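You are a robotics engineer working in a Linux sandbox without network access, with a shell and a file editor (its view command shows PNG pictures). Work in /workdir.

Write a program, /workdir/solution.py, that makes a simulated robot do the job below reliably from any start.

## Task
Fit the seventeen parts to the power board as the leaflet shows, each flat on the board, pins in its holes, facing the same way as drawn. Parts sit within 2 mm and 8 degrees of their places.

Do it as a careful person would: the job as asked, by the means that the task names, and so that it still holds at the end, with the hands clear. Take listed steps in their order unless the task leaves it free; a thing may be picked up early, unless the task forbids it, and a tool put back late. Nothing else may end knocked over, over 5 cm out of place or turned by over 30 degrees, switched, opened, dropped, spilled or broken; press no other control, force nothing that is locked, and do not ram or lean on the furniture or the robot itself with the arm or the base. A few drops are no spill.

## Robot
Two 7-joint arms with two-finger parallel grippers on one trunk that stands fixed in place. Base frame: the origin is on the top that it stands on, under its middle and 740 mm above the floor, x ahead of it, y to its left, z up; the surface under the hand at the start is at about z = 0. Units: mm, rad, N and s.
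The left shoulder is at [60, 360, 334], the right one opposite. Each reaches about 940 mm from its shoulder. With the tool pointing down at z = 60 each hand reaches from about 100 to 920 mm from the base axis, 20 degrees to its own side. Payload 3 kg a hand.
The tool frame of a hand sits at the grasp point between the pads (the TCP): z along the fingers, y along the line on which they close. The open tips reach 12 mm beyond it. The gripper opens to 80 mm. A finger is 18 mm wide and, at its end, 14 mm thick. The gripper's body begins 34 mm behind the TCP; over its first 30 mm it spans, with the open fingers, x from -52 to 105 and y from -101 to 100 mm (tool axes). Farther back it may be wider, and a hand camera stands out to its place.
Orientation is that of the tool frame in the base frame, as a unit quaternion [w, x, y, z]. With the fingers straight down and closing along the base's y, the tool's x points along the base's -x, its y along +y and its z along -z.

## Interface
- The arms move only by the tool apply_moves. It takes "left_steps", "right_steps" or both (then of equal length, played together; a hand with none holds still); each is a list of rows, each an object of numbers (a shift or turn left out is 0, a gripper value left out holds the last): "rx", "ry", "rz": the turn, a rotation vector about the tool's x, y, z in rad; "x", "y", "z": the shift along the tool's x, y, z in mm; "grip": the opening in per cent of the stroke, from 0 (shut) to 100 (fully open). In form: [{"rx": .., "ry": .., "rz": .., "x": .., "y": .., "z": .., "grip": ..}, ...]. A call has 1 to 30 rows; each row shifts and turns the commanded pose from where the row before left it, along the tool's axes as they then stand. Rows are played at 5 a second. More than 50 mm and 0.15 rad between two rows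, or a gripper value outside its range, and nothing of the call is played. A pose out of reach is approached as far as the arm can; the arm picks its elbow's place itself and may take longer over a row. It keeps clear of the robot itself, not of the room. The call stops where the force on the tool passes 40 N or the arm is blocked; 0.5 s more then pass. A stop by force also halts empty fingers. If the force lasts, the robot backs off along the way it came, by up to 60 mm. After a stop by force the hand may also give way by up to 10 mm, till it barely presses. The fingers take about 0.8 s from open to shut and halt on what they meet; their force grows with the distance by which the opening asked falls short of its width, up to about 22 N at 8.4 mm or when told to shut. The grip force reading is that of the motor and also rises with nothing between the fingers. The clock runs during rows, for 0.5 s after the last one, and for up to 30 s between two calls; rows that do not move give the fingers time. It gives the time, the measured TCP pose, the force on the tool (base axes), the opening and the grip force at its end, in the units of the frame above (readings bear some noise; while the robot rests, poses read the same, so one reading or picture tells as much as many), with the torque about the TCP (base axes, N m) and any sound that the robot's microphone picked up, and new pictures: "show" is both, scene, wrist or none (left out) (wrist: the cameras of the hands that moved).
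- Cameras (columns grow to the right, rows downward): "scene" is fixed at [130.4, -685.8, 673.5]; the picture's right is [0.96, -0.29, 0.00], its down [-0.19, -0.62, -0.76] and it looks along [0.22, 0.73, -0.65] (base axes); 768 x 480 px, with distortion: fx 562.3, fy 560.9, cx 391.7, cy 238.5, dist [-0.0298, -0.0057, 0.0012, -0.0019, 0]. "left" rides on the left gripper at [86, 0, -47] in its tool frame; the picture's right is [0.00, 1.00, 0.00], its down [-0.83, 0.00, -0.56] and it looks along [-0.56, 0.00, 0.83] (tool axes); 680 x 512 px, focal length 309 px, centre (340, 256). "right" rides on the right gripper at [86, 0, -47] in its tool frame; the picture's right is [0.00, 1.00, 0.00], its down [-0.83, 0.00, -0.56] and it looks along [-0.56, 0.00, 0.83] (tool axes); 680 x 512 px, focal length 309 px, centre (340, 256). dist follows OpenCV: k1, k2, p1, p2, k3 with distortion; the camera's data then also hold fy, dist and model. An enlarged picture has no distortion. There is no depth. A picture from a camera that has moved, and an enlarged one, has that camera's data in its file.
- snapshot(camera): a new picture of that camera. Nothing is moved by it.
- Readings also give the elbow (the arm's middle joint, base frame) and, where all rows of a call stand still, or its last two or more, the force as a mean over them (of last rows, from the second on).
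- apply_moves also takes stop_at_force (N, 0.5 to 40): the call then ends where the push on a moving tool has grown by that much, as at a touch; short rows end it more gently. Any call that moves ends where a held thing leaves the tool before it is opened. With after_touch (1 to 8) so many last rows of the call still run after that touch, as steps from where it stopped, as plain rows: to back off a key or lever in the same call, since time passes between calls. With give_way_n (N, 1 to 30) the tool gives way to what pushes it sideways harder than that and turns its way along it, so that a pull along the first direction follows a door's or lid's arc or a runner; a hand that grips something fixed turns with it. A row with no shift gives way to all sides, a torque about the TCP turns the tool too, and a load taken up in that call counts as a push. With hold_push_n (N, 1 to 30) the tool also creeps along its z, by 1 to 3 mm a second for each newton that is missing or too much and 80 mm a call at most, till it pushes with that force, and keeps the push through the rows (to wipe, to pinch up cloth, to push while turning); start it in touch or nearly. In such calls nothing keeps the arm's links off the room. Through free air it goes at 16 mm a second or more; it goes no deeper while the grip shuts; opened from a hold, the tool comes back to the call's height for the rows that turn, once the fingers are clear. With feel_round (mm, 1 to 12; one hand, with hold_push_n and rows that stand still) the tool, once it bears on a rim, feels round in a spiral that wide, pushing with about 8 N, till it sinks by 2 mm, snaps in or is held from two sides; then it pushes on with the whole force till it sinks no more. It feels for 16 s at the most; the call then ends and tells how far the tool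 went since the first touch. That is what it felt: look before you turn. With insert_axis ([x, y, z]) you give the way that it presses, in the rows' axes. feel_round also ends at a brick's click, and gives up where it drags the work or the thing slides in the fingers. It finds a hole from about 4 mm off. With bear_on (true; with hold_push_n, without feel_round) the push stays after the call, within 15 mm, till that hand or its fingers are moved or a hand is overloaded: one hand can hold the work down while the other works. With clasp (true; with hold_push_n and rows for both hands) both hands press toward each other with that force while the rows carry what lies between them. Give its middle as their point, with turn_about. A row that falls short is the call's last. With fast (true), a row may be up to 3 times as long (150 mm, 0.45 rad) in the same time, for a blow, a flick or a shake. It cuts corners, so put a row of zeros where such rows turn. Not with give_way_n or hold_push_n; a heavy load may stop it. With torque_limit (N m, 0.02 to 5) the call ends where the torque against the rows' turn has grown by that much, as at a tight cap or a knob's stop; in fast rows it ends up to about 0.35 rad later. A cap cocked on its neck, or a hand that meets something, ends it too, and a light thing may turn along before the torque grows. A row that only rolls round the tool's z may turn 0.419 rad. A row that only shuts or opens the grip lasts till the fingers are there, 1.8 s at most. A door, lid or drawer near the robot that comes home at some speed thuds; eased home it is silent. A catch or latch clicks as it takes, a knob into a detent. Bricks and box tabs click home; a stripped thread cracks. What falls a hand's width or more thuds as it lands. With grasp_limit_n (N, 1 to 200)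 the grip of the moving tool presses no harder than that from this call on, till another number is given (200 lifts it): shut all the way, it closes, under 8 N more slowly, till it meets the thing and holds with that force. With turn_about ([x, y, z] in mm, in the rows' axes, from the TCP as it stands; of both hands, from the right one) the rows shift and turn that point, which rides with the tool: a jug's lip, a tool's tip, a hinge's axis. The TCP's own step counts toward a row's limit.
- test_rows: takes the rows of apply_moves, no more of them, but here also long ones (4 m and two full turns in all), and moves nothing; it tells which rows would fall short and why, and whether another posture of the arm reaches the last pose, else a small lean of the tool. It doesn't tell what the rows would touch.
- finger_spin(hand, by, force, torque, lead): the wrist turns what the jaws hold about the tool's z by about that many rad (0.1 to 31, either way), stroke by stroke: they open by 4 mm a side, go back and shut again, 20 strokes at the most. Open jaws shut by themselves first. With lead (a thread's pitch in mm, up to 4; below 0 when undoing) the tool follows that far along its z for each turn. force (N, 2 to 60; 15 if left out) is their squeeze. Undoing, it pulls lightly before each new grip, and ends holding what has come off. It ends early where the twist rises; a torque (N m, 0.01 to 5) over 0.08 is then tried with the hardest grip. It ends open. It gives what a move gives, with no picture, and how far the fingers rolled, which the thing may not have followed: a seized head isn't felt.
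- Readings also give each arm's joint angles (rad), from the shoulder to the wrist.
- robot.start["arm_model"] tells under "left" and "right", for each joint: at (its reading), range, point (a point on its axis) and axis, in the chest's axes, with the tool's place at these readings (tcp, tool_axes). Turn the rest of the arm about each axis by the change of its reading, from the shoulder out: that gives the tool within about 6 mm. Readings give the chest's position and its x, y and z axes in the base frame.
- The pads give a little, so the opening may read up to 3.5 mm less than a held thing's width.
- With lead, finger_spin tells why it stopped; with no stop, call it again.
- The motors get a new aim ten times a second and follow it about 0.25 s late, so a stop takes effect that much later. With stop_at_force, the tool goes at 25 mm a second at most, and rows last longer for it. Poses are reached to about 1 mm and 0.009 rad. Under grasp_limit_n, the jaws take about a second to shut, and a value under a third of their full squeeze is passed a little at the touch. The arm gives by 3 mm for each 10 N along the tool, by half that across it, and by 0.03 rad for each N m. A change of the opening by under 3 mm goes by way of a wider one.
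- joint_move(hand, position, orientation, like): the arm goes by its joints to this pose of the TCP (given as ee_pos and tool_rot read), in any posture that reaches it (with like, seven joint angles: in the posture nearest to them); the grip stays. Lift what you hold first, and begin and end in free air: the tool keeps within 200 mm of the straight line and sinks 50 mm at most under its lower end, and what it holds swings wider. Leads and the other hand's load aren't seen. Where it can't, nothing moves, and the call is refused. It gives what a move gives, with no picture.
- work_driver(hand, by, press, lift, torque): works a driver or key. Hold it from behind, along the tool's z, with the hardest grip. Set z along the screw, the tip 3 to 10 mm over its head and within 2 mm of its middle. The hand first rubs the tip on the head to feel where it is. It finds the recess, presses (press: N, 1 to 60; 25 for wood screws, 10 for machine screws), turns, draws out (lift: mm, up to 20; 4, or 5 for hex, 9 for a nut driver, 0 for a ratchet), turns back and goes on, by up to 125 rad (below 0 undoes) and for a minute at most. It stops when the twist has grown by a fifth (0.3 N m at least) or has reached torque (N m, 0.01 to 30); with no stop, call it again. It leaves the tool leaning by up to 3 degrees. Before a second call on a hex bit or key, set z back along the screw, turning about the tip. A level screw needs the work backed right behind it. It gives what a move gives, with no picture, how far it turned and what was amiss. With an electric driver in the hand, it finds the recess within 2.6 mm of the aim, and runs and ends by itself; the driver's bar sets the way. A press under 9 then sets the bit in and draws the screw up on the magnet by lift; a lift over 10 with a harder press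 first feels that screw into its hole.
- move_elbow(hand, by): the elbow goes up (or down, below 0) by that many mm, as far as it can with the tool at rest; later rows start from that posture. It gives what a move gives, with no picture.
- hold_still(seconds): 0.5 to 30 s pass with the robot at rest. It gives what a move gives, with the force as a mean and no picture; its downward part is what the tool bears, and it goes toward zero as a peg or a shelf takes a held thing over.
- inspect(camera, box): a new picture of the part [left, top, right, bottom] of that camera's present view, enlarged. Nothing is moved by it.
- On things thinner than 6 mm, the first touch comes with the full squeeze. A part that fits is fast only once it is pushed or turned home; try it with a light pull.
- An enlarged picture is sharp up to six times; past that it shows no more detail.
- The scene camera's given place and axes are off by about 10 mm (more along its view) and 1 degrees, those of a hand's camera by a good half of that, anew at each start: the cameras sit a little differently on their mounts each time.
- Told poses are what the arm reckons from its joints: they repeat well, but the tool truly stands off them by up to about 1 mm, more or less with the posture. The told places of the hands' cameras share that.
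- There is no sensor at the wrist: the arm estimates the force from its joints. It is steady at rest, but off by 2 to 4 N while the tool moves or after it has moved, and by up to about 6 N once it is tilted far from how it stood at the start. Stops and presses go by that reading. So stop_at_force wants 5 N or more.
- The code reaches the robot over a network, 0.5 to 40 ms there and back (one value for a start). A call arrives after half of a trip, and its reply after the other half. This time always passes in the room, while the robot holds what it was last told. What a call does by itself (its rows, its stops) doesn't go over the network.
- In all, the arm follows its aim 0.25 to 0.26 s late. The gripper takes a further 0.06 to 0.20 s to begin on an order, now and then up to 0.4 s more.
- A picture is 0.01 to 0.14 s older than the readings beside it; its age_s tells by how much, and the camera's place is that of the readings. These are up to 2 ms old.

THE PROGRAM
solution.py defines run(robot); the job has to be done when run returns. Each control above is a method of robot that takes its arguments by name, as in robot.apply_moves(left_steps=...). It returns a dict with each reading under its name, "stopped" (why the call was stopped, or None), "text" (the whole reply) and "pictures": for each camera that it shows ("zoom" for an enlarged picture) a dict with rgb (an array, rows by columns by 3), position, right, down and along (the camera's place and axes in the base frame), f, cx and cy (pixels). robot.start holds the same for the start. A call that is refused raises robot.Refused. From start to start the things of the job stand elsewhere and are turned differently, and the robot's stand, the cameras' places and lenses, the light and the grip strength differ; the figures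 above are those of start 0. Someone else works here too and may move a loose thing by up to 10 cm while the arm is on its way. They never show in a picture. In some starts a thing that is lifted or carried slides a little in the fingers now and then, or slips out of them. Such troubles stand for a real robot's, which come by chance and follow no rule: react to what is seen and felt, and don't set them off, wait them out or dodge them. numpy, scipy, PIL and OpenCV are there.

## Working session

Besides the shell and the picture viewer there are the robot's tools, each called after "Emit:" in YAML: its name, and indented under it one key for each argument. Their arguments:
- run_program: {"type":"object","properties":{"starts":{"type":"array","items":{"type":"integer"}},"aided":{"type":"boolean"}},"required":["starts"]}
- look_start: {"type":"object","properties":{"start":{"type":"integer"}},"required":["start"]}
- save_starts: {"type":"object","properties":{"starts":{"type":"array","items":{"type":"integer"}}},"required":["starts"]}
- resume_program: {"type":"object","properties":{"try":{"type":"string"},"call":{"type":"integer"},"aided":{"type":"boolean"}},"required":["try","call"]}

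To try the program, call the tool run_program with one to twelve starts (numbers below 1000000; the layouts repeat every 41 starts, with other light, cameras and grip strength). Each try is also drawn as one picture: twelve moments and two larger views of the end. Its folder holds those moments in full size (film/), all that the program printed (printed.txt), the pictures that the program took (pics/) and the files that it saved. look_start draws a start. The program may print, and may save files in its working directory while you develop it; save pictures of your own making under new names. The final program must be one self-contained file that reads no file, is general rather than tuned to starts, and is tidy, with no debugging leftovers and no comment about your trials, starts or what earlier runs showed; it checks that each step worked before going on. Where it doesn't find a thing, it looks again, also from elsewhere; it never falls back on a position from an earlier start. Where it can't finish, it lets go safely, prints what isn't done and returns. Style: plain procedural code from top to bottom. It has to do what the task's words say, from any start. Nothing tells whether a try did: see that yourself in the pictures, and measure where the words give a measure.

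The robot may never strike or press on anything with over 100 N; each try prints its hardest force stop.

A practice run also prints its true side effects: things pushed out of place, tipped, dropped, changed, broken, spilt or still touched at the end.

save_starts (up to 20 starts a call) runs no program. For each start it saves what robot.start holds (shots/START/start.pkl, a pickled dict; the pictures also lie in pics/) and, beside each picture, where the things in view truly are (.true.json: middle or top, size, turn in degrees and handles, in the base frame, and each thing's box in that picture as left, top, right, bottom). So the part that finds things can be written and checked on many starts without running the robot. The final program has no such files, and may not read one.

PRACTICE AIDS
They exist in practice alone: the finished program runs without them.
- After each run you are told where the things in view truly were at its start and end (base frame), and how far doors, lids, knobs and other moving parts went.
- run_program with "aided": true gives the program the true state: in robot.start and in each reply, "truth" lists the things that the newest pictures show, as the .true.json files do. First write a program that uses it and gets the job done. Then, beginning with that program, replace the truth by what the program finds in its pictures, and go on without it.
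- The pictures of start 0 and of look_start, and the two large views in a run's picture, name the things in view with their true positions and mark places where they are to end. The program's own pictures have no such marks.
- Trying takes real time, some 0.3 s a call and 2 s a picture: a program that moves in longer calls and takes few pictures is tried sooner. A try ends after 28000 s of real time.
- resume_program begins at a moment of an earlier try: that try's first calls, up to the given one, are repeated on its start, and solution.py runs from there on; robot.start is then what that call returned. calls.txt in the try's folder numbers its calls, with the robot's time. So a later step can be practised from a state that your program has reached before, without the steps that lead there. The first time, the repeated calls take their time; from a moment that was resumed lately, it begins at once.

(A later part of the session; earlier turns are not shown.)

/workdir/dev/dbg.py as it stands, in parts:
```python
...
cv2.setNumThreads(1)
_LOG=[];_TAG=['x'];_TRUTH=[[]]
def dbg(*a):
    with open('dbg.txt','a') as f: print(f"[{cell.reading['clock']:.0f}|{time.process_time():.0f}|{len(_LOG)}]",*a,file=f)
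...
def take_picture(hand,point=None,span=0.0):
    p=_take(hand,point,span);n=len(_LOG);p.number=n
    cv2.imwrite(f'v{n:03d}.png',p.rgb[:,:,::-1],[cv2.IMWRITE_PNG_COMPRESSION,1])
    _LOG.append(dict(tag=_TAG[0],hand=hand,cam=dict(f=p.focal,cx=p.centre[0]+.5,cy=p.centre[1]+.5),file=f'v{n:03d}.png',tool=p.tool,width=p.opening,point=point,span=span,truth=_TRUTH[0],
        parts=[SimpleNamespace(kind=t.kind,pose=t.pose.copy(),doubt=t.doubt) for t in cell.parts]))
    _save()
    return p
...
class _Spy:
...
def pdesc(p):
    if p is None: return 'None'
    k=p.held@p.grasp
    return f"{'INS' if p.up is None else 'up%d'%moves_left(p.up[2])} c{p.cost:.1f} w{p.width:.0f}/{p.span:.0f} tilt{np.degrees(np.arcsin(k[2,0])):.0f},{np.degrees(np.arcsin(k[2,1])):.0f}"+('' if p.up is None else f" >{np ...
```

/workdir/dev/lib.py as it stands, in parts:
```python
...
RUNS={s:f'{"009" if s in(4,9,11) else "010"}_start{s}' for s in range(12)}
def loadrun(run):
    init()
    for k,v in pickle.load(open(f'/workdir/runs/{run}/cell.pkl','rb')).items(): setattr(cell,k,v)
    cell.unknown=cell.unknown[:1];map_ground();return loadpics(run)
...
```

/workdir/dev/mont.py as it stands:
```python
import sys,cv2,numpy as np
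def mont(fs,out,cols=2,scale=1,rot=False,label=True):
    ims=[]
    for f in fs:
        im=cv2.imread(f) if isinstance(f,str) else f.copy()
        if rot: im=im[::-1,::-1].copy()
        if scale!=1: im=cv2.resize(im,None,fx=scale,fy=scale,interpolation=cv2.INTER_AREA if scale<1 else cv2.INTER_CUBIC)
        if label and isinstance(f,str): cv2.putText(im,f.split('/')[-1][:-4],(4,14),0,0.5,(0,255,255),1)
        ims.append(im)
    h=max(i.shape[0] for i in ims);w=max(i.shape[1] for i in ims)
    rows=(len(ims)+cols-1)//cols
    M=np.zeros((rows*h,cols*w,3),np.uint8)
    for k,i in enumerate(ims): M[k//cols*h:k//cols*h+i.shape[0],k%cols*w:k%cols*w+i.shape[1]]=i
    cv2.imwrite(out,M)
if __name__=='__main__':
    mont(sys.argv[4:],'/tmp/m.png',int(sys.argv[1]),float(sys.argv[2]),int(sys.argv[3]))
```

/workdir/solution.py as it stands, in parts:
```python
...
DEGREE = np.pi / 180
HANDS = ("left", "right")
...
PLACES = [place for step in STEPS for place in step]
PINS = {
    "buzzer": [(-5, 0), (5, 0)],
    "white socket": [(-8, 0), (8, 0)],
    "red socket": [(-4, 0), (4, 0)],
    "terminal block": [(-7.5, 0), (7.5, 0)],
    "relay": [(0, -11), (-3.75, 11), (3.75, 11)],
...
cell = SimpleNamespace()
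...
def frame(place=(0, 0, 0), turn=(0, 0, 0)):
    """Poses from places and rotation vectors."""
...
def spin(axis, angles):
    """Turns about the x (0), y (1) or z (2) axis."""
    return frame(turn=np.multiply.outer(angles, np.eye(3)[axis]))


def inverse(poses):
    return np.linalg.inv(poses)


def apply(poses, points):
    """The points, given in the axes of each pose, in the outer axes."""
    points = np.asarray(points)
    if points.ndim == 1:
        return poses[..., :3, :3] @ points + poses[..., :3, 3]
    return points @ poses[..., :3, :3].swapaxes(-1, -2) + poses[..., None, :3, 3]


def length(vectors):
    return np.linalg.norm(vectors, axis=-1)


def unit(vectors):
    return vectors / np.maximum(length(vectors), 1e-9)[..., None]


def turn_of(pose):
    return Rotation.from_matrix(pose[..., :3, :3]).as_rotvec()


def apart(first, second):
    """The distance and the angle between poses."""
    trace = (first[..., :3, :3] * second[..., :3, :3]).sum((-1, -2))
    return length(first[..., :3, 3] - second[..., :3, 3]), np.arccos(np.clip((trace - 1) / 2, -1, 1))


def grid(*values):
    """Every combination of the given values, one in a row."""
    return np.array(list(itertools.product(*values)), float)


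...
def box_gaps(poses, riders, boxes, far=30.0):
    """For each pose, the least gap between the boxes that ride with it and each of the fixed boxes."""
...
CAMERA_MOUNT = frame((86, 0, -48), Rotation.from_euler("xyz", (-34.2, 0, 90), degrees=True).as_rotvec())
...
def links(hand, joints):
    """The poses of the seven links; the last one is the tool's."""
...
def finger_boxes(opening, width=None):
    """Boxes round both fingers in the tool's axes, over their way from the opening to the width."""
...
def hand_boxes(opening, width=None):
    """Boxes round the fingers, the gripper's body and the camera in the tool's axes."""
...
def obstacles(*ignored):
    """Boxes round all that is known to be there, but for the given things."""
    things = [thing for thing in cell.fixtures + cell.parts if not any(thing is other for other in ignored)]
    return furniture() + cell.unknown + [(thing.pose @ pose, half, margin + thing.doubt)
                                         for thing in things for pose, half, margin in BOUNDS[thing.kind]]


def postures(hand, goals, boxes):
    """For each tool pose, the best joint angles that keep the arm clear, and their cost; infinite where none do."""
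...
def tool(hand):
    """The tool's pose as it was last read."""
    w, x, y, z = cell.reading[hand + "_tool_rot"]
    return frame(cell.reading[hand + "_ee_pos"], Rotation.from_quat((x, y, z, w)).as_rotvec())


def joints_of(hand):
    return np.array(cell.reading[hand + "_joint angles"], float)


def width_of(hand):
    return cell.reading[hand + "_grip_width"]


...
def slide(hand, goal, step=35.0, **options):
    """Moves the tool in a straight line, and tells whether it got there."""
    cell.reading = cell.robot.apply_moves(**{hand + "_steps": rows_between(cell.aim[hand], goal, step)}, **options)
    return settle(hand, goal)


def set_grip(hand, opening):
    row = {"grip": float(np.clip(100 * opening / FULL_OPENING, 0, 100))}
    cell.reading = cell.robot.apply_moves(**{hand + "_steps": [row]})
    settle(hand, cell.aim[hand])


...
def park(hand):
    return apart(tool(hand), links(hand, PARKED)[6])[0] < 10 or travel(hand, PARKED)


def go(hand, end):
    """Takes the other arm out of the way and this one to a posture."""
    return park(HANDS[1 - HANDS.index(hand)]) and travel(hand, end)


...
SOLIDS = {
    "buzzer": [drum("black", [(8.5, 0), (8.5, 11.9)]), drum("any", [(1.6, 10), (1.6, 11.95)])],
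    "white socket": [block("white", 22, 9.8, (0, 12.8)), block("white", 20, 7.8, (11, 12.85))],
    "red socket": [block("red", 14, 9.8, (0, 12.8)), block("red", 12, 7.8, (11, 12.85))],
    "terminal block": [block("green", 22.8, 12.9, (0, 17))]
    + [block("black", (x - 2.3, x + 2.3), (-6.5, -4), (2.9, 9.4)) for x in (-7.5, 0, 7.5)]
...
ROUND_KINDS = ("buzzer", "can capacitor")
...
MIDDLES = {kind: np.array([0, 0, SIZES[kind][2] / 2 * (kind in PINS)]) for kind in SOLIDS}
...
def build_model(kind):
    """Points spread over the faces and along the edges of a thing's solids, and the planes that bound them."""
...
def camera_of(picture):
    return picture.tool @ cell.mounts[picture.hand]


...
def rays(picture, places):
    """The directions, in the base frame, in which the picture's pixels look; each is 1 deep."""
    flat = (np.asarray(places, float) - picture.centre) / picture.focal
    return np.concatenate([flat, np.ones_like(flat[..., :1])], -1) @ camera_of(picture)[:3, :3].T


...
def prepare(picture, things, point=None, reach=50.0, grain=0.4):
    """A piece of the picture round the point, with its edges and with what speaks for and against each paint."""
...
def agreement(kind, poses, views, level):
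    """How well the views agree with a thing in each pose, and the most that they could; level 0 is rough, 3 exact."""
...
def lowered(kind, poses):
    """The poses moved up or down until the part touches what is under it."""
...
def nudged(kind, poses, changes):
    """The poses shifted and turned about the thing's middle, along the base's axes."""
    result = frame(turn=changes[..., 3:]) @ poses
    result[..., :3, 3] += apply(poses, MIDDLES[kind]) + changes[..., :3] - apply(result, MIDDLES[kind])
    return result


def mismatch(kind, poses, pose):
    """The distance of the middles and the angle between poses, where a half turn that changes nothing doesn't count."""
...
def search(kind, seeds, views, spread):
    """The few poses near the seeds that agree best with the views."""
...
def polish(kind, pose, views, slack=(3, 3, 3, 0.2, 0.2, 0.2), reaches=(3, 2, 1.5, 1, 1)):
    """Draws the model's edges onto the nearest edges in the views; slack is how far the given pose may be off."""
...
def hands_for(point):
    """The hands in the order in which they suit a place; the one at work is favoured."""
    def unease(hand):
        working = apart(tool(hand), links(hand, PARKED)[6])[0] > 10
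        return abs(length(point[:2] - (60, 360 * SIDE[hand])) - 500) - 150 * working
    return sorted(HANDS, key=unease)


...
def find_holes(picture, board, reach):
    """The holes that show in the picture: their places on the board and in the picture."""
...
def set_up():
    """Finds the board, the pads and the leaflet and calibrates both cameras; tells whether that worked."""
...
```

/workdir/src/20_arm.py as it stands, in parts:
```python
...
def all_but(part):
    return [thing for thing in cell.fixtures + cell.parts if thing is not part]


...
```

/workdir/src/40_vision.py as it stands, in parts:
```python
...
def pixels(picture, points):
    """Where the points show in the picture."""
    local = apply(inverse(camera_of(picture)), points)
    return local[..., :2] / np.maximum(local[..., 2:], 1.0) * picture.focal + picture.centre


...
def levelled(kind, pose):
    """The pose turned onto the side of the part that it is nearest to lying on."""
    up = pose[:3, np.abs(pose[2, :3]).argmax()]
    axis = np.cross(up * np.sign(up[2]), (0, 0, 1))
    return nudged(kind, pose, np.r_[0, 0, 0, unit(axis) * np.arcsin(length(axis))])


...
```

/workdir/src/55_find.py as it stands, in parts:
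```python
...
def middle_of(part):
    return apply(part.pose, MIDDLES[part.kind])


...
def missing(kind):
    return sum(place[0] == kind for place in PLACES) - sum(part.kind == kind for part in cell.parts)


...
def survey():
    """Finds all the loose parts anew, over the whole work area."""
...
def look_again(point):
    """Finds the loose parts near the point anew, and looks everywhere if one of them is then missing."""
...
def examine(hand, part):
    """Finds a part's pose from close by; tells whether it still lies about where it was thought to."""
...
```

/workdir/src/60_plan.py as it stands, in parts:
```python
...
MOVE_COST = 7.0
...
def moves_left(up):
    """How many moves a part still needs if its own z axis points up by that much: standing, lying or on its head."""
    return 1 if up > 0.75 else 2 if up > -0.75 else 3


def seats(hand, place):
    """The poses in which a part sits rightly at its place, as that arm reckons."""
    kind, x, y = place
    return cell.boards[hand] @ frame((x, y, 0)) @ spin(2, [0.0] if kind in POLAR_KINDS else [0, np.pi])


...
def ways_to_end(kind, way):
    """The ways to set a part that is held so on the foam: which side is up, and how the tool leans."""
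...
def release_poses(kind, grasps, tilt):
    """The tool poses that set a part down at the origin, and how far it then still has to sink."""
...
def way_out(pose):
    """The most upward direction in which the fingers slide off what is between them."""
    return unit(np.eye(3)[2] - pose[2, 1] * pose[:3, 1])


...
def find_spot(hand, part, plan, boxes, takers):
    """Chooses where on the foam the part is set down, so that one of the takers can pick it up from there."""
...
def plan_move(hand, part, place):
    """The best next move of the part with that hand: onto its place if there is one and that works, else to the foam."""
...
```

```bash
cd /workdir && cat > src/70_handle.py <<'E'
# ---------------------------------------------------------------- handling the parts

def raised(pose, height):
    return frame(way_out(pose) * height) @ pose


def touch_down(hand, goal, step=5.0):
    """Moves the tool slowly to the goal, stopping at a touch; tells how far short of it the tool ends."""
    slide(hand, goal, step, stop_at_force=7)
    return apart(tool(hand), goal)[0]


def hover(hand, goal, part, before=None):
    """Takes the tool through free air to a pose near the part's work."""
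    joints, effort = postures(hand, goal[None], obstacles(part), before)
    return bool(np.isfinite(effort[0])) and go(hand, joints[0])


def widest_opening(pose, span, boxes):
    """How far the fingers may open round a part there while they keep about as far off other things as off it."""
    def gaps(margin):
        return box_gaps(np.array([pose, raised(pose, 12)]), finger_boxes(span + 2 * margin), boxes).min(0)

    roomy = [margin for margin in (3, 4, 5.5, 7) if np.all(gaps(margin) > np.minimum(gaps(2.2) - 0.3, 0.6 * margin))]
    return span + 2 * max(roomy, default=2.2)


def glance(hand, part, pose):
    """A fine view of a part near the fingers, taken from where the hand is."""
    point = apply(pose, MIDDLES[part.kind])
    return prepare(take_picture(hand, point, 85), all_but(part), point, 40, 0.3)


def quality_of(kind, pose, views):
    return np.divide(*agreement(kind, pose[None], views, 3))[0]


def pick_up(hand, part, plan):
    """Grips the part as planned and lifts it; tells whether the hand holds it."""
    pick = plan.held @ plan.grasp
    set_grip(hand, widest_opening(pick, plan.span, obstacles(part)))
    if not hover(hand, raised(pick, 38), part, plan.joints):
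        return False
    view = glance(hand, part, part.pose)
    seen = polish(part.kind, part.pose, [view], (0.3, 0.3, 0.1, 0.003, 0.003, 0.01), (4, 3, 2, 1.5, 1))
    shift = apply(seen, MIDDLES[part.kind]) - middle_of(part)
    if quality_of(part.kind, seen, [view]) < 0.2 - 0.1 * len(part.setbacks) or length(shift) > 3.5:
        return False
    pick = frame(shift) @ pick
    if touch_down(hand, pick) < 3:
        if cell.reading["stopped"]:
            slide(hand, raised(tool(hand), 1.2))
        part.in_hand = inverse(tool(hand)) @ pick @ inverse(plan.grasp)
        part.in_hand[1, 3] = inverse(plan.grasp)[1, 3]
        set_grip(hand, 0)
        if abs(width_of(hand) + 1 - plan.width) < 3:
            cell.load[hand], part.views, part.width = part, [], width_of(hand)
            slide(hand, frame((0, 0, 12)) @ cell.aim[hand], 6)
            slide(hand, frame((0, 0, 28)) @ cell.aim[hand], 14)
            return still_holds(hand)
        set_grip(hand, max(widest_opening(pick, plan.span, obstacles(part)), width_of(hand) + 5))
    slide(hand, raised(pick, 45), 12)
    look_again(middle_of(part))
    return False


def still_holds(hand):
    """Tells whether the part is still between the fingers; if it is not, looks for it."""
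    part = cell.load[hand]
    if width_of(hand) > 4 and not cell.reading["stopped"]:
        return True
    set_grip(hand, 0)
    if width_of(hand) > 4:
        return True
    cell.load[hand], part.pose = None, frame((*tool(hand)[:2, 3], 0))
    look_again(middle_of(part))
    return False


def measure_hold(hand):
    """Finds from a picture how the part sits in the fingers; it may have slid or turned there."""
    part = cell.load[hand]
    kind, view = part.kind, glance(hand, part, tool(hand) @ part.in_hand)
    view.tool = np.eye(4)
    slides = grid(range(-8, 9, 2), [0], range(-8, 9, 2), [0], np.radians(range(-30, 31, 6)), [0])
    slid = search(kind, nudged(kind, part.in_hand, slides), [view], np.array([1.5, 0.5, 1.5, 0, 0.1, 0]), False)[0]
    poses = [polish(kind, pose, [view], (slack, 0.2, slack, 0.002, slack / 30, 0.002))
             for pose, slack in ((part.in_hand, 0.25), (slid, 3.0))]
    qualities = [quality_of(kind, pose, [view]) for pose in poses]
    moved = qualities[1] > qualities[0] + 0.08
    part.in_hand, part.views = poses[int(moved)], [view] + part.views * (not moved)
    if kind in ROUND_KINDS:
        poses = part.in_hand @ spin(2, np.radians(np.arange(-90, 90, 3) if kind == "buzzer" else np.arange(-12, 13, 2)))
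        part.in_hand = poses[agreement(kind, poses, part.views, 3)[0].argmax()]
    return view.picture


def let_go(hand):
    """Opens the fingers as far as there is room, and lifts them off the part."""
    part, pose = cell.load[hand], tool(hand)
    set_grip(hand, widest_opening(pose, width_of(hand) + 1, obstacles(part)))
    cell.load[hand], part.pose = None, pose @ part.in_hand
    slide(hand, raised(pose, 36), 9)


def set_down(hand, plan):
    """Sets the held part down at the planned spot on the foam, or at another one; tells whether it did."""
    part = cell.load[hand]
    goal = plan.spot @ release_poses(part.kind, inverse(part.in_hand)[None], plan.tilt)[0][0]
    if not hover(hand, raised(goal, 22), part) or not still_holds(hand):
        return False
    touch_down(hand, goal)
    let_go(hand)
    part.pose, part.setbacks = lowered(part.kind, levelled(part.kind, part.pose)[None])[0], []
    return True


def put_aside(hand):
    """Gets rid of the part that the hand holds: on the foam if that can be reached, else on what is below it."""
    part = cell.load[hand]
    way = SimpleNamespace(held=tool(hand) @ part.in_hand, grasp=inverse(part.in_hand), width=width_of(hand),
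                          span=width_of(hand), cost=0.0, joints=joints_of(hand))
    for plan in sorted(ways_to_end(part.kind, way), key=lambda plan: plan.cost) * 2:
        if not still_holds(hand):
            return
        plan.spot = find_spot(hand, part, plan, obstacles(part), HANDS)
        if plan.spot is not None and set_down(hand, plan):
            return
    touch_down(hand, frame((0, 0, -tool(hand)[2, 3])) @ tool(hand))
    let_go(hand)


def board_shift(picture, board):
    """How far the holes in the picture lie from where the arm reckons them, across the line of sight."""
    holes, spots = find_holes(picture, board, 2.5)
    if not len(holes):
        return np.zeros(3)
    sights, offsets = unit(rays(picture, spots)), apply(board, holes) - camera_of(picture)[:3, 3]
    return np.median(sights * (sights * offsets).sum(1, keepdims=True) - offsets, 0)


def press(hand, force, **options):
    """Pushes the held part down with that force."""
    down = (-tool(hand)[2, :3]).tolist()
    cell.reading = cell.robot.apply_moves(**{hand + "_steps": [{"z": 0.0}] * 4}, hold_push_n=force, insert_axis=down,
                                          **options)
    cell.aim[hand] = tool(hand)


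def insert(hand, place):
    """Lines the held part up over its holes and presses it home; tells whether it went in."""
    part = cell.load[hand]
    measure_hold(hand)
    goals = seats(hand, place) @ inverse(part.in_hand)
    efforts = postures(hand, goals, obstacles(part))[1]
    efforts[box_gaps(goals, hand_boxes(width_of(hand) + 4), obstacles(part)).min(1) < -0.5] = np.inf
    seat = seats(hand, place)[efforts.argmin()]
    if np.isinf(efforts.min()) or not hover(hand, frame((0, 0, 32)) @ goals[efforts.argmin()], part):
        return False
    for twist in np.radians((0, 0, 10, -10, 20, -20) if part.kind == "buzzer" else (0, 0, 0)):
        touch_down(hand, frame((0, 0, 14)) @ seat @ inverse(part.in_hand))
        if not still_holds(hand):
            return False
        shift = board_shift(measure_hold(hand), cell.boards[hand])
        goal = frame(shift) @ seat @ spin(2, twist) @ inverse(part.in_hand)
        touch_down(hand, frame((0, 0, 7)) @ goal, 3)
        lag = np.clip((goal - tool(hand))[:2, 3], -1, 1)
        touch_down(hand, frame((*lag, -1)) @ goal, 1)
        if tool(hand)[2, 3] - goal[2, 3] > 2:
            press(hand, 12, feel_round=3)
        if tool(hand)[2, 3] - goal[2, 3] < 2:
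            press(hand, 14)
            return True
        slide(hand, frame((0, 0, 20)) @ tool(hand), 5)
    return False


def is_seated(kind, seat, views):
    """Whether the views show a part of that kind flat in its seat and facing the right way."""
    pose = polish(kind, seat, views, (0.5, 0.5, 0.1 * len(views), 0.02, 0.02, 0.02))
    distance, angle = mismatch(kind, pose, seat)
    quality, turned = (quality_of(kind, pose @ spin(2, turn), views) for turn in (0, np.pi))
    return distance < 2 and angle < 6 * DEGREE and quality > 0.15 and quality > turned - 0.04


def move_part(part, place):
    """Takes a part one move nearer to sitting at its place, or to the foam; tells whether there was a way to."""
    options = []
    for hand in hands_for(middle_of(part)):
        plan = plan_move(hand, part, place)
        options += [(plan.cost, hand)] if plan else []
        if plan and plan.cost < MOVE_COST * (moves_left(part.pose[2, 2]) - 0.3):
            break
    hand = min(options)[1] if options else hands_for(middle_of(part))[0]
    if not examine(hand, part):
        return True
    plan = plan_move(hand, part, place)
    if plan is None:
        return False
    part.setbacks.append(plan.held @ plan.grasp)
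    if not pick_up(hand, part, plan):
        return True
    if plan.up is not None:
        set_down(hand, plan)
    elif insert(hand, place):
        let_go(hand)
        seat = seats(hand, place)[0]
        if is_seated(part.kind, seat, [glance(hand, part, seat)]) or check_place(part, place):
            part.pose, part.place = seat, place
    if cell.load[hand] is not None:
        put_aside(hand)
    return True


def check_place(part, place):
    """Looks closely at a part that should sit at its place, and tells whether it does."""
    hand = hands_for(middle_of(part))[0]
    if not examine(hand, part):
        return False
    distance, angle = mismatch(part.kind, part.pose, seats(hand, place)[0])
    return distance < 2.2 and angle < 7 * DEGREE
E
cat > src/80_run.py <<'E'
# ---------------------------------------------------------------- the job

def is_filled(place):
    return any(part.place == place for part in cell.parts)


def fill(place):
    """Works on the parts of the place's kind until one of them sits there; tells whether that happened."""
    for _ in range(12):
        loose = [part for part in cell.parts if not part.place]
        own = sorted((part for part in loose if part.kind == place[0]),
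                     key=lambda part: moves_left(part.pose[2, 2]) + 0.6 * len(part.setbacks) - part.pose[2, 3] / 100)
        if not own:
            survey()
        elif not any(move_part(part, place) for part in own):
            near = sorted(loose, key=lambda part: length(middle_of(part) - middle_of(own[0])))[1:4]
            any(move_part(part, None) for part in near if length(middle_of(part) - middle_of(own[0])) < 60)
        if is_filled(place):
            return True
    return False


def run(robot):
    vars(cell).update(robot=robot, reading=robot.start, wall=610, fixtures=[], parts=[], refuted=[], tints={}, boards={},
                      load=dict.fromkeys(HANDS), mounts=dict.fromkeys(HANDS, CAMERA_MOUNT),
                      models={kind: build_model(kind) for kind in SOLIDS}, random=np.random.default_rng(0))
    cell.aim = {hand: tool(hand) for hand in HANDS}
    if set_up():
        survey()
        for place in PLACES:
            fill(place)
    for hand in HANDS:
        park(hand)
    left = [f"{kind} at ({x}, {y})" for kind, x, y in PLACES if not is_filled((kind, x, y))]
    print("Not fitted: " + ", ".join(left) if left else "All seventeen parts are fitted.")
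E
cat >> dev/dbg.py <<'E'
#--
def _d(t,pose=None):
    pose=t.pose if pose is None else pose
    return f"{t.kind[:6]}{apply(pose,MIDDLES[t.kind]).round().astype(int).tolist()}t{np.degrees(np.arccos(np.clip(pose[2,2],-1,1))):.0f}y{np.degrees(np.arctan2(pose[1,0],pose[0,0])):.0f}"
def _delta(kind,a,b): return np.r_[apply(a,MIDDLES[kind])-apply(b,MIDDLES[kind]),np.degrees(turn_of(a@inverse(b)))].round(1).tolist()
def _wrap(name,after,before=None):
    f=globals()[name]
    def g(*a,**k):
        old=_TAG[0];_TAG[0]=name;pre=before(*a) if before else None
        r=f(*a,**k);_TAG[0]=old
        m=after(r,pre,*a)
        if m is not None: dbg(name,m)
        return r
    globals()[name]=g
_FIT=[None];_Q=[]
_wrap('fit_part',lambda r,p,*a:_FIT.__setitem__(0,r))
_wrap('quality_of',lambda r,p,*a:_Q.append(round(float(r),2)))
_wrap('survey',lambda r,p:f"{len(cell.parts)} missing {[k for k in PINS if missing(k)]} weak {[(_d(t),round(float(t.quality),2)) for t in cell.parts if t.quality<.3]}")
_wrap('look_again',lambda r,p,pt:f"{pt.round()} {len(cell.parts)} new {[_d(t) for t in cell.parts if not any(t is o for o in p)]}",lambda pt:list(cell.parts))
_wrap('examine',lambda r,p,h,t:f"{r} {h[0]} {_d(t)} q{_FIT[0].quality:.2f} l{_FIT[0].lead:.0f} moved {np.round(mismatch(t.kind,t.pose,p)*np.array([1,57.3])).tolist()}",lambda h,t:t.pose.copy())
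_wrap('pick_up',lambda r,p,h,t,pl:f"{r} #{p} {pdesc(pl)} q{_Q} w{width_of(h)}",lambda *a:(_Q.clear(),cell.robot.n)[1])
_wrap('measure_hold',lambda r,p,h:f"{_Q} {_delta(cell.load[h].kind,cell.load[h].in_hand,p)} holes {board_shift(r,cell.boards[h])}",lambda h:(_Q.clear(),cell.load[h].in_hand.copy())[1])
_wrap('touch_down',lambda r,p,h,g,*a:f"{(tool(h)-g)[:3,3]} F{cell.reading[h+'_contact_force']} {str(cell.reading['stopped'])[:50]}" if cell.reading['stopped'] or a==(1,) else None)
_wrap('press',lambda r,p,h,f:f"{f} {(tool(h)-p)[:3,3]} F{cell.reading[h+'_contact_force']} {str(cell.reading['stopped'] or '')[:90]} h{(inverse(cell.boards[h])@tool(h)@cell.load[h].in_hand)[2,3]:.1f}",lambda h,f:tool(h))
_wrap('set_down',lambda r,p,h,pl:f"{r} {_d(p)}",lambda h,pl:cell.load[h])
_wrap('put_aside',lambda r,p,h:_d(p),lambda h:cell.load[h])
_wrap('insert',lambda r,p,h,pl:None if r else 'FAILED')
_wrap('is_seated',lambda r,p,k,s,v:f"{r} {_Q}",lambda *a:_Q.clear())
_wrap('fill',lambda r,p,pl:f"==== {r} {pl}")
_wrap('find_way',lambda r,p,h,e:None if r is not None else f"NONE {h} {np.round(joints_of(h),2).tolist()} {np.round(e,2).tolist()} {tool(h)[:3,3]} {links(h,e)[6,:3,3]}")
_run=run
def run(robot):
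    _run(_Spy(robot));print(round(cell.reading['clock']),round(time.process_time()),len(_LOG))
E
cat > dev/mk.sh <<'E'
#!/bin/bash
cd /workdir; cat src/*.py > solution.py; [ "$1" = final ] || cat dev/dbg.py $1 >> solution.py; python3 -c "import ast;ast.parse(open('solution.py').read())"; wc -l solution.py
E
chmod +x dev/mk.sh; for f in src/55_find.py src/60_plan.py src/70_handle.py; do printf '\n\n' >> $f; done; dev/mk.sh
```

```text
1695 solution.py
```

```bash
cd /workdir && python3 - <<'E'
p='dev/dbg.py';s=open(p).read()
s=s.replace('''            s.n+=1
''','''            s.n+=1
            if cell.reading['clock']>_LIMIT[0]: raise _Stop()
''').replace("_LOG=[];","class _Stop(BaseException): pass\n_LIMIT=[1500];_LOG=[];")
s=s.replace('''    _run(_Spy(robot));print(''','''    try: _run(_Spy(robot))
    except _Stop: print('limit')
    print(''')
open(p,'w').write(s)
E
echo "_LIMIT[0]=400" > /tmp/x.py; dev/mk.sh /tmp/x.py
```

```text
1700 solution.py
```

Emit:
run_program:
  starts: [1,2,5]
  aided: true

```text
start 1: the program ran to its end; ended at 401 s after 284 calls; force stops 0; side effects: none; picture: runs/011_start1/film.png
truly, at the start (base frame, mm): heat sink middle [304.0, 472.0, 7.0], turned -177.0 degrees; heat sink middle [146.0, 67.0, 7.0], turned 51.0 degrees; transformer middle [248.0, 441.0, 18.0], turned 84.0 degrees; striped relay middle [361.0, 231.0, 11.0], turned -137.0 degrees; striped relay middle [187.0, 230.0, 8.0], turned -103.0 degrees; striped relay middle [361.0, 331.0, 11.0], turned -114.0 degrees; terminal block middle [152.0, 191.0, 7.0], turned -95.0 degrees; terminal block middle [376.0, 294.0, 11.0], turned -69.0 degrees; can capacitor middle [149.0, -253.0, 11.0], turned -114.0 degrees; can capacitor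 middle [378.0, -98.0, 11.0], turned 94.0 degrees; ring choke middle [387.0, -223.0, 15.0], turned -61.0 degrees; film capacitor middle [285.0, -332.0, 6.0], turned -118.0 degrees; film capacitor middle [121.0, -10.0, 6.0], turned 64.0 degrees; round buzzer middle [150.0, -212.0, 8.0], turned -110.0 degrees; wide white socket middle [387.0, 35.0, 9.0], turned 47.0 degrees; small red socket middle [158.0, -69.0, 5.0], turned -107.0 degrees
truly, at the end (base frame, mm): heat sink middle [304.0, 472.0, 7.0], turned -177.0 degrees; heat sink middle [146.0, 67.0, 7.0], turned 51.0 degrees; transformer middle [248.0, 441.0, 18.0], turned 84.0 degrees; striped relay middle [361.0, 231.0, 11.0], turned -137.0 degrees; striped relay middle [187.0, 230.0, 8.0], turned -103.0 degrees; striped relay middle [361.0, 331.0, 11.0], turned -114.0 degrees; terminal block middle [152.0, 191.0, 7.0], turned -95.0 degrees; terminal block middle [376.0, 294.0, 11.0], turned -69.0 degrees; terminal block middle [162.0, 465.0, 7.0], turned 23.0 degrees; can capacitor middle [68.0, -232.0, 11.0], turned -111.0 degrees; can capacitor middle [378.0, -98.0, 11.0], turned 94.0 degrees; ring choke middle [387.0, -223.0, 15.0], turned -61.0 degrees; film capacitor middle [285.0, -332.0, 6.0], turned -118.0 degrees; film capacitor middle [121.0, -10.0, 6.0], turned 64.0 degrees; round buzzer middle [265.0, 12.0, 28.0], turned 87.0 degrees; wide white socket middle [244.0, -174.0, 23.0], turned 90.0 degrees
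limit
401 48 69

start 2: the program ran to its end; ended at 400 s after 288 calls; force stops 0; side effects: none; picture: runs/011_start2/film.png
truly, at the start (base frame, mm): heat sink middle [196.0, 239.0, 7.0], turned -46.0 degrees; heat sink middle [434.0, 357.0, 7.0], turned 16.0 degrees; transformer middle [371.0, 522.0, 18.0], turned 64.0 degrees; striped relay middle [312.0, 277.0, 8.0], turned 85.0 degrees; striped relay middle [415.0, 485.0, 11.0], turned 6.0 degrees; striped relay middle [405.0, 298.0, 11.0], turned -4.0 degrees; terminal block middle [220.0, 139.0, 7.0], turned -41.0 degrees; terminal block middle [198.0, 439.0, 7.0], turned -72.0 degrees; terminal block middle [240.0, 290.0, 9.0], turned -175.0 degrees; can capacitor middle [290.0, -239.0, 11.0], turned -6.0 degrees; can capacitor middle [212.0, -190.0, 11.0], turned -166.0 degrees; ring choke middle [208.0, 51.0, 15.0], turned 122.0 degrees; film capacitor middle [248.0, -35.0, 13.0], turned -25.0 degrees; film capacitor middle [413.0, 107.0, 6.0], turned 67.0 degrees; round buzzer middle [436.0, -128.0, 8.0], turned -3.0 degrees; wide white socket middle [366.0, -243.0, 5.0], turned -16.0 degrees
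truly, at the end (base frame, mm): heat sink middle [196.0, 239.0, 7.0], turned -46.0 degrees; heat sink middle [434.0, 357.0, 7.0], turned 16.0 degrees; transformer middle [371.0, 522.0, 18.0], turned 64.0 degrees; striped relay middle [312.0, 277.0, 8.0], turned 85.0 degrees; striped relay middle [415.0, 485.0, 11.0], turned 6.0 degrees; striped relay middle [405.0, 298.0, 11.0], turned -4.0 degrees; terminal block middle [220.0, 139.0, 7.0], turned -41.0 degrees; terminal block middle [198.0, 439.0, 7.0], turned -72.0 degrees; terminal block middle [240.0, 290.0, 9.0], turned -175.0 degrees; can capacitor middle [290.0, -239.0, 11.0], turned -6.0 degrees; can capacitor middle [212.0, -190.0, 11.0], turned -166.0 degrees; ring choke middle [208.0, 51.0, 15.0], turned 122.0 degrees; film capacitor middle [248.0, -35.0, 13.0], turned -25.0 degrees; film capacitor middle [413.0, 107.0, 6.0], turned 67.0 degrees; round buzzer middle [315.0, 62.0, 28.0], turned -88.0 degrees; wide white socket middle [312.0, -136.0, 23.0], turned 26.0 degrees
limit
400 41 74

start 5: the program ran to its end; ended at 401 s after 280 calls; force stops 0; side effects: pw white0 on the floor; picture: runs/011_start5/film.png
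truly, at the start (base frame, mm): heat sink middle [221.0, 304.0, 15.0], turned -175.0 degrees; heat sink middle [397.0, 428.0, 7.0], turned 110.0 degrees; transformer middle [269.0, 405.0, 18.0], turned -167.0 degrees; striped relay middle [197.0, 233.0, 11.0], turned -116.0 degrees; striped relay middle [430.0, 371.0, 11.0], turned -30.0 degrees; striped relay middle [213.0, 377.0, 11.0], turned 20.0 degrees; terminal block middle [313.0, 178.0, 7.0], turned -178.0 degrees; terminal block middle [422.0, 270.0, 7.0], turned -110.0 degrees; terminal block middle [443.0, 185.0, 7.0], turned -85.0 degrees; can capacitor middle [434.0, -302.0, 11.0], turned 92.0 degrees; ring choke middle [460.0, -217.0, 15.0], turned 161.0 degrees; film capacitor middle [418.0, -90.0, 6.0], turned 23.0 degrees; film capacitor middle [183.0, 31.0, 6.0], turned -126.0 degrees; round buzzer middle [444.0, -266.0, 8.0], turned -124.0 degrees; wide white socket middle [348.0, -374.0, 9.0], turned 88.0 degrees; small red socket middle [199.0, -86.0, 9.0], turned 0.0 degrees
truly, at the end (base frame, mm): heat sink middle [221.0, 304.0, 15.0], turned -175.0 degrees; heat sink middle [397.0, 428.0, 7.0], turned 110.0 degrees; transformer middle [269.0, 405.0, 18.0], turned -167.0 degrees; striped relay middle [197.0, 233.0, 11.0], turned -116.0 degrees; striped relay middle [430.0, 371.0, 11.0], turned -30.0 degrees; striped relay middle [213.0, 377.0, 11.0], turned 20.0 degrees; terminal block middle [313.0, 178.0, 7.0], turned -178.0 degrees; terminal block middle [422.0, 270.0, 7.0], turned -110.0 degrees; terminal block middle [443.0, 185.0, 7.0], turned -85.0 degrees; can capacitor middle [196.0, -150.0, 11.0], turned -39.0 degrees; can capacitor middle [434.0, -302.0, 11.0], turned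 92.0 degrees; ring choke middle [460.0, -217.0, 15.0], turned 161.0 degrees; film capacitor middle [418.0, -90.0, 6.0], turned 23.0 degrees; film capacitor middle [183.0, 31.0, 6.0], turned -126.0 degrees; round buzzer middle [315.0, -38.0, 28.0], turned -87.0 degrees; wide white socket middle [429.0, -790.0, -731.0], turned 116.0 degrees
limit
401 72 102
```

```bash
cd /workdir; cut -c1-230 runs/011_start2/dbg.txt | head -42; echo; cut -c1-230 runs/011_start5/dbg.txt | head -40
```

```text
[82|27|31] survey 17 missing [] weak []
[107|28|33] examine True l buzzer[435, -128, 10]t1y-8 q0.75 l26 moved [1.0, 1.0]
[115|28|34] pick_up True #77 INS c2.6 w17/17 tilt-25,1 q[0.76] w15.8
[115|28|35] measure_hold [0.58, 0.59] [-0.5, -0.1, -0.6, -1.3, 0.8, -2.7] holes [0. 0. 0.]
[127|29|36] measure_hold [0.43, 0.33] [-0.1, 0.1, 0.1, -0.0, -0.2, 0.0] holes [-0.4 -0.   0.8]
[131|29|36] touch_down [ 0.6 -0.3  1. ] F[-1.7, 1.9, 4.2] None
[132|29|36] press 14 [ 0.  -0.1 -0.1] F[-2.9, 3.1, 13.5]  h0.7
[135|29|36] SHORT 96 left [4.53, 0.0] [314.7  61.6  78.3] [-0.83, 1.01, 1.2, 2.63, -1.09, 0.6, -1.02] []
[135|29|37] is_seated True [0.52, 0.51]
[135|29|37] fill ==== True ('buzzer', 58, 0)
[147|30|39] examine True l white [364, -246, 5]t90y164 q0.57 l21 moved [0.0, 4.0]
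[160|30|40] pick_up True #104 up1 c10.2 w22/22 tilt-30,1 >48 lean12 q[0.51] w21.6
[169|30|40] touch_down [ 1.  -0.6  3.3] F[-1.4, 0.2, 0.7] stopped in row 5 (left hand): the force on the too
[171|30|40] set_down True white [344, -171, 24]t0y86
[174|31|42] examine True l white [322, -169, 24]t180y-94 q0.46 l45 moved [22.0, 180.0]
[182|31|43] pick_up True #121 up2 c16.6 w22/22 tilt40,0 >-34 lean16 q[0.57] w21.6
[192|31|43] set_down True white [308, -149, 23]t90y176
[198|32|45] examine True l white [308, -147, 23]t91y175 q0.56 l30 moved [2.0, 2.0]
[207|32|46] pick_up True #140 up1 c10.7 w22/22 tilt41,2 >-34 lean16 q[0.72] w21.6
[214|32|46] touch_down [ 0.7 -0.3  3.3] F[-0.1, 1.2, 1.1] stopped in row 5 (left hand): the force on the too
[217|32|46] set_down True white [325, -169, 24]t0y116
[223|33|48] examine True l white [315, -173, 23]t93y114 q0.62 l30 moved [11.0, 93.0]
[224|33|48] pick_up False #157 up1 c11.7 w22/22 tilt38,-2 >-34 lean21 q[] w36.4
[233|34|50] examine True r white [316, -173, 23]t91y115 q0.58 l17 moved [1.0, 2.0]
[243|34|51] pick_up True #164 up1 c12.3 w22/22 tilt-21,2 >48 lean22 q[0.68] w21.2
[250|34|51] touch_down [0.1 0.7 3. ] F[1.3, 2.0, -1.3] stopped in row 5 (right hand): the force on the to
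[253|34|51] set_down True white [294, -94, 24]t0y146
[256|35|53] examine True r white [289, -102, 23]t90y148 q0.61 l30 moved [10.0, 90.0]
[266|35|54] pick_up True #180 up1 c11.1 w22/22 tilt-25,-0 >48 lean17 q[0.59] w21.6
[273|35|54] touch_down [0.2 0.2 3. ] F[0.4, 2.6, 0.8] stopped in row 5 (right hand): the force on the to
[275|35|54] set_down True white [312, -96, 24]t0y146
[279|35|56] examine True r white [307, -104, 23]t89y146 q0.53 l28 moved [10.0, 89.0]
[289|36|57] pick_up True #196 up1 c11.0 w22/22 tilt-29,2 >48 lean12 q[0.63] w21.2
[296|36|57] touch_down [-0.2  0.6  4.7] F[1.0, 2.1, -0.4] stopped in row 5 (right hand): the force on the to
[298|36|57] set_down True white [312, -95, 24]t0y146
[302|36|59] examine True r white [300, -114, 24]t180y147 q0.52 l56 moved [23.0, 180.0]
[310|37|60] pick_up True #212 up2 c16.6 w22/22 tilt40,-0 >-34 lean16 q[0.61] w21.6
[319|37|60] set_down True white [309, -132, 23]t90y-154
[324|37|62] examine True r white [310, -134, 23]t91y26 q0.64 l45 moved [2.0, 1.0]
[332|38|63] pick_up True #228 up1 c10.2 w22/22 tilt46,-1 >-34 lean11 q[0.68] w21.6
[333|38|63] REFUSED 237 joint_move it found no way there; nothing moved right [0.96, 0.03, 0.09, 2.63, -0.73, 1.13, -0.42] [0.3, 0.36, 0.36, 2.45, 0.35, 0.84, -2.7] [324.0, -79.0, 56.0]
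[333|38|63] set_down False white [310, -134, 23]t91y26

[87|28|31] survey 17 missing [] weak []
[112|28|33] examine True r buzzer[444, -266, 10]t0y20 q0.89 l33 moved [0.0, 1.0]
[129|29|34] pick_up True #79 INS c2.5 w17/17 tilt-25,0 q[0.75] w15.7
[129|29|35] measure_hold [0.21, 0.19] [-0.4, 0.1, -0.1, -12.8, 0.8, -27.1] holes [-0.3 -0.1 -0. ]
[134|29|36] measure_hold [0.39, 0.41] [-0.1, -0.1, 0.1, -0.0, 0.1, -0.0] holes [-0.2  0.   0.3]
[137|29|36] touch_down [-0.9  0.5  5.4] F[1.3, 1.0, 0.3] stopped in row 7 (right hand): the force on the to
[137|29|36] STOPPED 98 apply_moves stopped in row 4 (right hand): it sank and bears again, or is held from two sides; the commanded pose is now the measured one
[144|29|36] press 12 [ 0.5 -1.5 -4.7] F[0.0, 0.5, -0.1] stopped in row 4 (right hand): it sank and bears again, or is held from two sides; the com h-0.0
[145|29|36] press 14 [0. 0. 0.] F[0.1, -1.1, 14.4]  h-0.0
[149|29|37] is_seated True [0.48, 0.5]
[149|29|37] fill ==== True ('buzzer', 58, 0)
[159|30|39] examine True r white [348, -374, 7]t178y-91 q0.67 l56 moved [0.0, 2.0]
[162|30|40] pick_up False #109 up2 c16.4 w22/22 tilt43,-0 >-34 lean11 q[-0.53] w35.7
[167|32|44] look_again [ 348. -374.    7.] 17 new ['white [258, -398, 7]t173y-97']
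[167|32|44] examine False r white [348, -374, 7]t178y-91 q0.62 l23 moved [0.0, 0.0]
[172|32|46] examine True r white [259, -398, 6]t179y82 q0.61 l27 moved [1.0, 8.0]
[180|32|47] pick_up True #124 up2 c16.4 w22/22 tilt45,0 >-34 lean11 q[0.72] w21.5
[182|32|47] STOPPED 133 joint_move stopped (right hand): the held thing left the tool; the commanded pose is now the measured one
[183|32|47] set_down False white [259, -398, 6]t179y82
[256|53|69] survey 17 missing [] weak [('white [548, 259, 7]t117y-4', 0.24)]
[256|53|69] look_again [ 428. -475.    6.] 17 new ['transf[269, 405, 20]t1y-166', 'film c[421, -89, 6]t90y-107', 'film c[184, 32, 6]t91y105', 'can ca[437, -302, 11]t90y166', 'can ca[197, -152, 11]t92y-24', 'choke[460, -217, 17]t0y
[256|53|69] put_aside white [428, -475, 6]t0y0
[280|54|70] find_way NONE left [0.03, 0.13, 0.0, 2.5, -0.0, 0.51, 0.03] [0.85, 0.32, -0.77, 2.4, 1.02, 0.4, 1.81] [529.6 345.6 136.2] [581.6 353.7 133.3]
[286|54|71] examine True l white [552, 259, 8]t115y177 q0.32 l53 moved [3.0, 2.0]
[292|56|73] find_way NONE left [-0.13, 0.47, 0.05, 2.21, 0.59, 0.92, 0.49] [0.22, 0.01, 0.13, 2.57, -0.0, 0.56, -3.31] [530.6 332.8  55.9] [481.  206.2 160.7]
[292|56|73] find_way NONE left [-0.13, 0.47, 0.05, 2.21, 0.59, 0.92, 0.49] [2.06, -0.95, -1.96, 2.66, -2.34, 0.94, -1.19] [530.6 332.8  55.9] [460.4 206.3  49.7]
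[292|56|73] find_way NONE left [-0.13, 0.47, 0.05, 2.21, 0.59, 0.92, 0.49] [0.17, 0.27, 0.3, 2.58, 1.62, -0.06, 1.43] [530.6 332.8  55.9] [460.2 251.   74.5]
[292|56|73] find_way NONE left [-0.13, 0.47, 0.05, 2.21, 0.59, 0.92, 0.49] [0.87, 0.34, -0.8, 2.39, 1.04, 0.41, 1.8] [530.6 332.8  55.9] [584.8 353.9 133.6]
[296|57|74] find_way NONE left [-0.03, 0.21, 0.26, 2.66, 1.12, 0.18, 1.21] [0.88, 0.34, -0.81, 2.39, 1.04, 0.42, 1.8] [469.2 297.7  74.5] [585.  353.8 133.6]
[302|57|75] examine True l white [543, 260, 6]t107y-1 q0.31 l12 moved [9.0, 8.0]
[310|59|77] examine True l white [534, 261, 8]t108y3 q0.37 l28 moved [10.0, 12.0]
[317|61|79] examine True l white [527, 259, 7]t113y179 q0.31 l14 moved [7.0, 12.0]
[328|63|82] find_way NONE left [-0.05, -0.04, 0.36, 2.73, 0.03, 0.44, 1.85] [0.78, 0.24, -0.69, 2.48, 0.97, 0.33, 1.84] [441.2 240.9 134.9] [560.  353.6 132.7]
[334|64|83] examine True l white [530, 260, 7]t108y179 q0.37 l20 moved [3.0, 6.0]
[342|65|85] examine True l white [538, 261, 9]t110y3 q0.39 l15 moved [8.0, 13.0]
[360|68|89] examine True l white [530, 259, 7]t115y-1 q0.39 l23 moved [8.0, 13.0]
[363|70|90] find_way NONE left [1.03, 0.42, -0.86, 2.55, 1.58, 0.39, 1.36] [0.03, 0.09, 0.0, 2.56, 0.0, 0.49, 0.03] [498.1 351.7  71.9] [511.5 345.4 135.2]
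```

```bash
cd /workdir && python3 - <<'E'
import os,glob,re
for r in ('011_start2','011_start5'):
    t0=os.path.getmtime(f'runs/{r}/v000.png');seen={}
    for l in open(f'runs/{r}/dbg.txt'):
        m=re.match(r'\[(\d+)\|(\d+)\|(\d+)\]',l)
        if m: seen.setdefault(int(m[3]),int(m[1]))
    print([(n,c,round(os.path.getmtime(f'runs/{r}/v{n-1:03d}.png')-t0)) for n,c in list(seen.items())[::3]])
E
sed -n '125,135p' runs/011_start5/calls.txt | cut -c1-220; cut -c1-200 runs/011_start1/dbg.txt | head -24
cat > /tmp/a.py <<'E'
exec(open('/workdir/dev/lib.py').read())
ims=[]
for s in (0,5,9,10):
    P=loadrun(RUNS[s]);T=[p for p in P if p.tag=='tile']
    for pad in cell.fixtures[1:3]:
        u,v=np.meshgrid(np.arange(-180,180)/2,np.arange(-180,180)/2);pts=np.dstack([-v,-u,0*u+18]);A=[]
        for p in T:
            uv=pixels(p,apply(pad.pose,pts)).astype(np.float32);im=cv2.remap(p.rgb.astype(np.float32),uv,None,cv2.INTER_LINEAR,borderValue=(np.nan,)*3)
            A.append((np.isfinite(im).mean(),im))
        A.sort(key=lambda a:-a[0]);im=A[0][1]
        for _,o in A[1:]: im=np.where(np.isfinite(im),im,o)
        ims.append(np.uint8(np.nan_to_num(im))[:,:,::-1].copy())
mont(ims,'/tmp/m.png',4)
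E
python3 /tmp/a.py
```

```text
[(31, 82, 132), (35, 115, 201), (39, 147, 264), (43, 182, 321), (48, 223, 402), (53, 256, 456), (57, 289, 494), (62, 324, 541), (66, 353, 569), (73, 385, 619)]
[(31, 87, 137), (35, 129, 221), (39, 159, 286), (46, 172, 313), (70, 280, 488), (74, 296, 507), (79, 317, 530), (85, 342, 557)]
125 173.1 s apply_moves
126 174.4 s joint_move
127 174.4 s inspect
128 176.6 s apply_moves
129 177.8 s apply_moves
130 178.7 s apply_moves
131 179.6 s apply_moves
132 182.1 s joint_move
133 183.0 s joint_move
134 183.7 s apply_moves
135 186.3 s joint_move
[84|34|31] survey 17 missing [] weak [('relay[186, 226, 8]t91y-153', 0.24)]
[116|35|33] examine True l buzzer[149, -212, 11]t1y-154 q0.78 l40 moved [1.0, 1.0]
[125|36|34] pick_up True #77 INS c2.8 w17/17 tilt-25,1 q[0.68] w15.5
[125|36|35] measure_hold [0.47, 0.52] [-0.1, 0.3, 0.0, -19.1, -0.1, -40.7] holes [0. 0. 0.]
[133|36|36] measure_hold [0.4, 0.41] [0.0, 0.1, 0.1, -1.3, -0.2, -2.7] holes [-0.2 -0.2 -0.6]
[137|36|36] touch_down [0.2 0.4 1. ] F[-0.5, 0.0, 0.7] stopped in row 9 (left hand): the force on the too
[138|36|36] press 14 [ 0.  -0.1 -0.2] F[-3.9, 2.0, 13.2]  h-0.8
[141|36|37] is_seated True [0.44, 0.47]
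[141|36|37] fill ==== True ('buzzer', 58, 0)
[160|37|39] examine True r white [386, 35, 6]t180y-133 q0.69 l42 moved [0.0, 4.0]
[169|38|40] pick_up True #105 up2 c19.0 w22/24 tilt30,0 >-34 lean26 q[0.73] w22.7
[169|38|40] find_way NONE right [1.38, 0.47, -0.41, 2.3, -0.77, 0.5, -0.92] [-2.49, -0.96, -2.47, 1.72, -1.76, 0.46, 1.48] [384.8  35.6  60.6] [259.  322.4  56. ]
[169|38|40] set_down False white [386, 35, 6]t180y-133
[169|38|40] find_way NONE right [1.38, 0.47, -0.41, 2.3, -0.77, 0.5, -0.92] [-2.49, -0.96, -2.47, 1.72, -1.76, 0.46, 1.48] [384.8  35.6  60.6] [259.  322.4  56. ]
[169|38|40] set_down False white [386, 35, 6]t180y-133
[170|38|40] REFUSED 114 joint_move it found no way there; nothing moved right [1.37, 0.28, -0.39, 2.34, -0.74, 0.65, -1.01] [1.15, 0.81, 0.07, 1.74, -1.02, 0.14, -2.03] [263.0, 330.0, 61.0]
[170|38|40] set_down False white [386, 35, 6]t180y-133
[170|38|40] find_way NONE right [1.37, 0.28, -0.39, 2.34, -0.74, 0.65, -1.01] [-2.49, -0.96, -2.47, 1.72, -1.76, 0.46, 1.48] [384.6  35.4 130.2] [259.  322.4  56. ]
[170|38|40] set_down False white [386, 35, 6]t180y-133
[170|38|40] REFUSED 115 joint_move it found no way there; nothing moved right [1.37, 0.28, -0.39, 2.34, -0.74, 0.65, -1.01] [1.17, 0.81, 0.05, 1.74, -0.99, 0.13, -2.05] [263.0, 330.0, 61.0]
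[170|38|40] set_down False white [386, 35, 6]t180y-133
[176|38|40] touch_down [ 0.5 -0.1 19.8] F[-0.3, 0.2, 1.8] stopped in row 25 (right hand): the force on the t
[179|38|40] put_aside white [388, 34, 6]t180y-119
[183|39|42] examine True r white [387, 34, 6]t179y-132 q0.58 l33 moved [1.0, 13.0]
```

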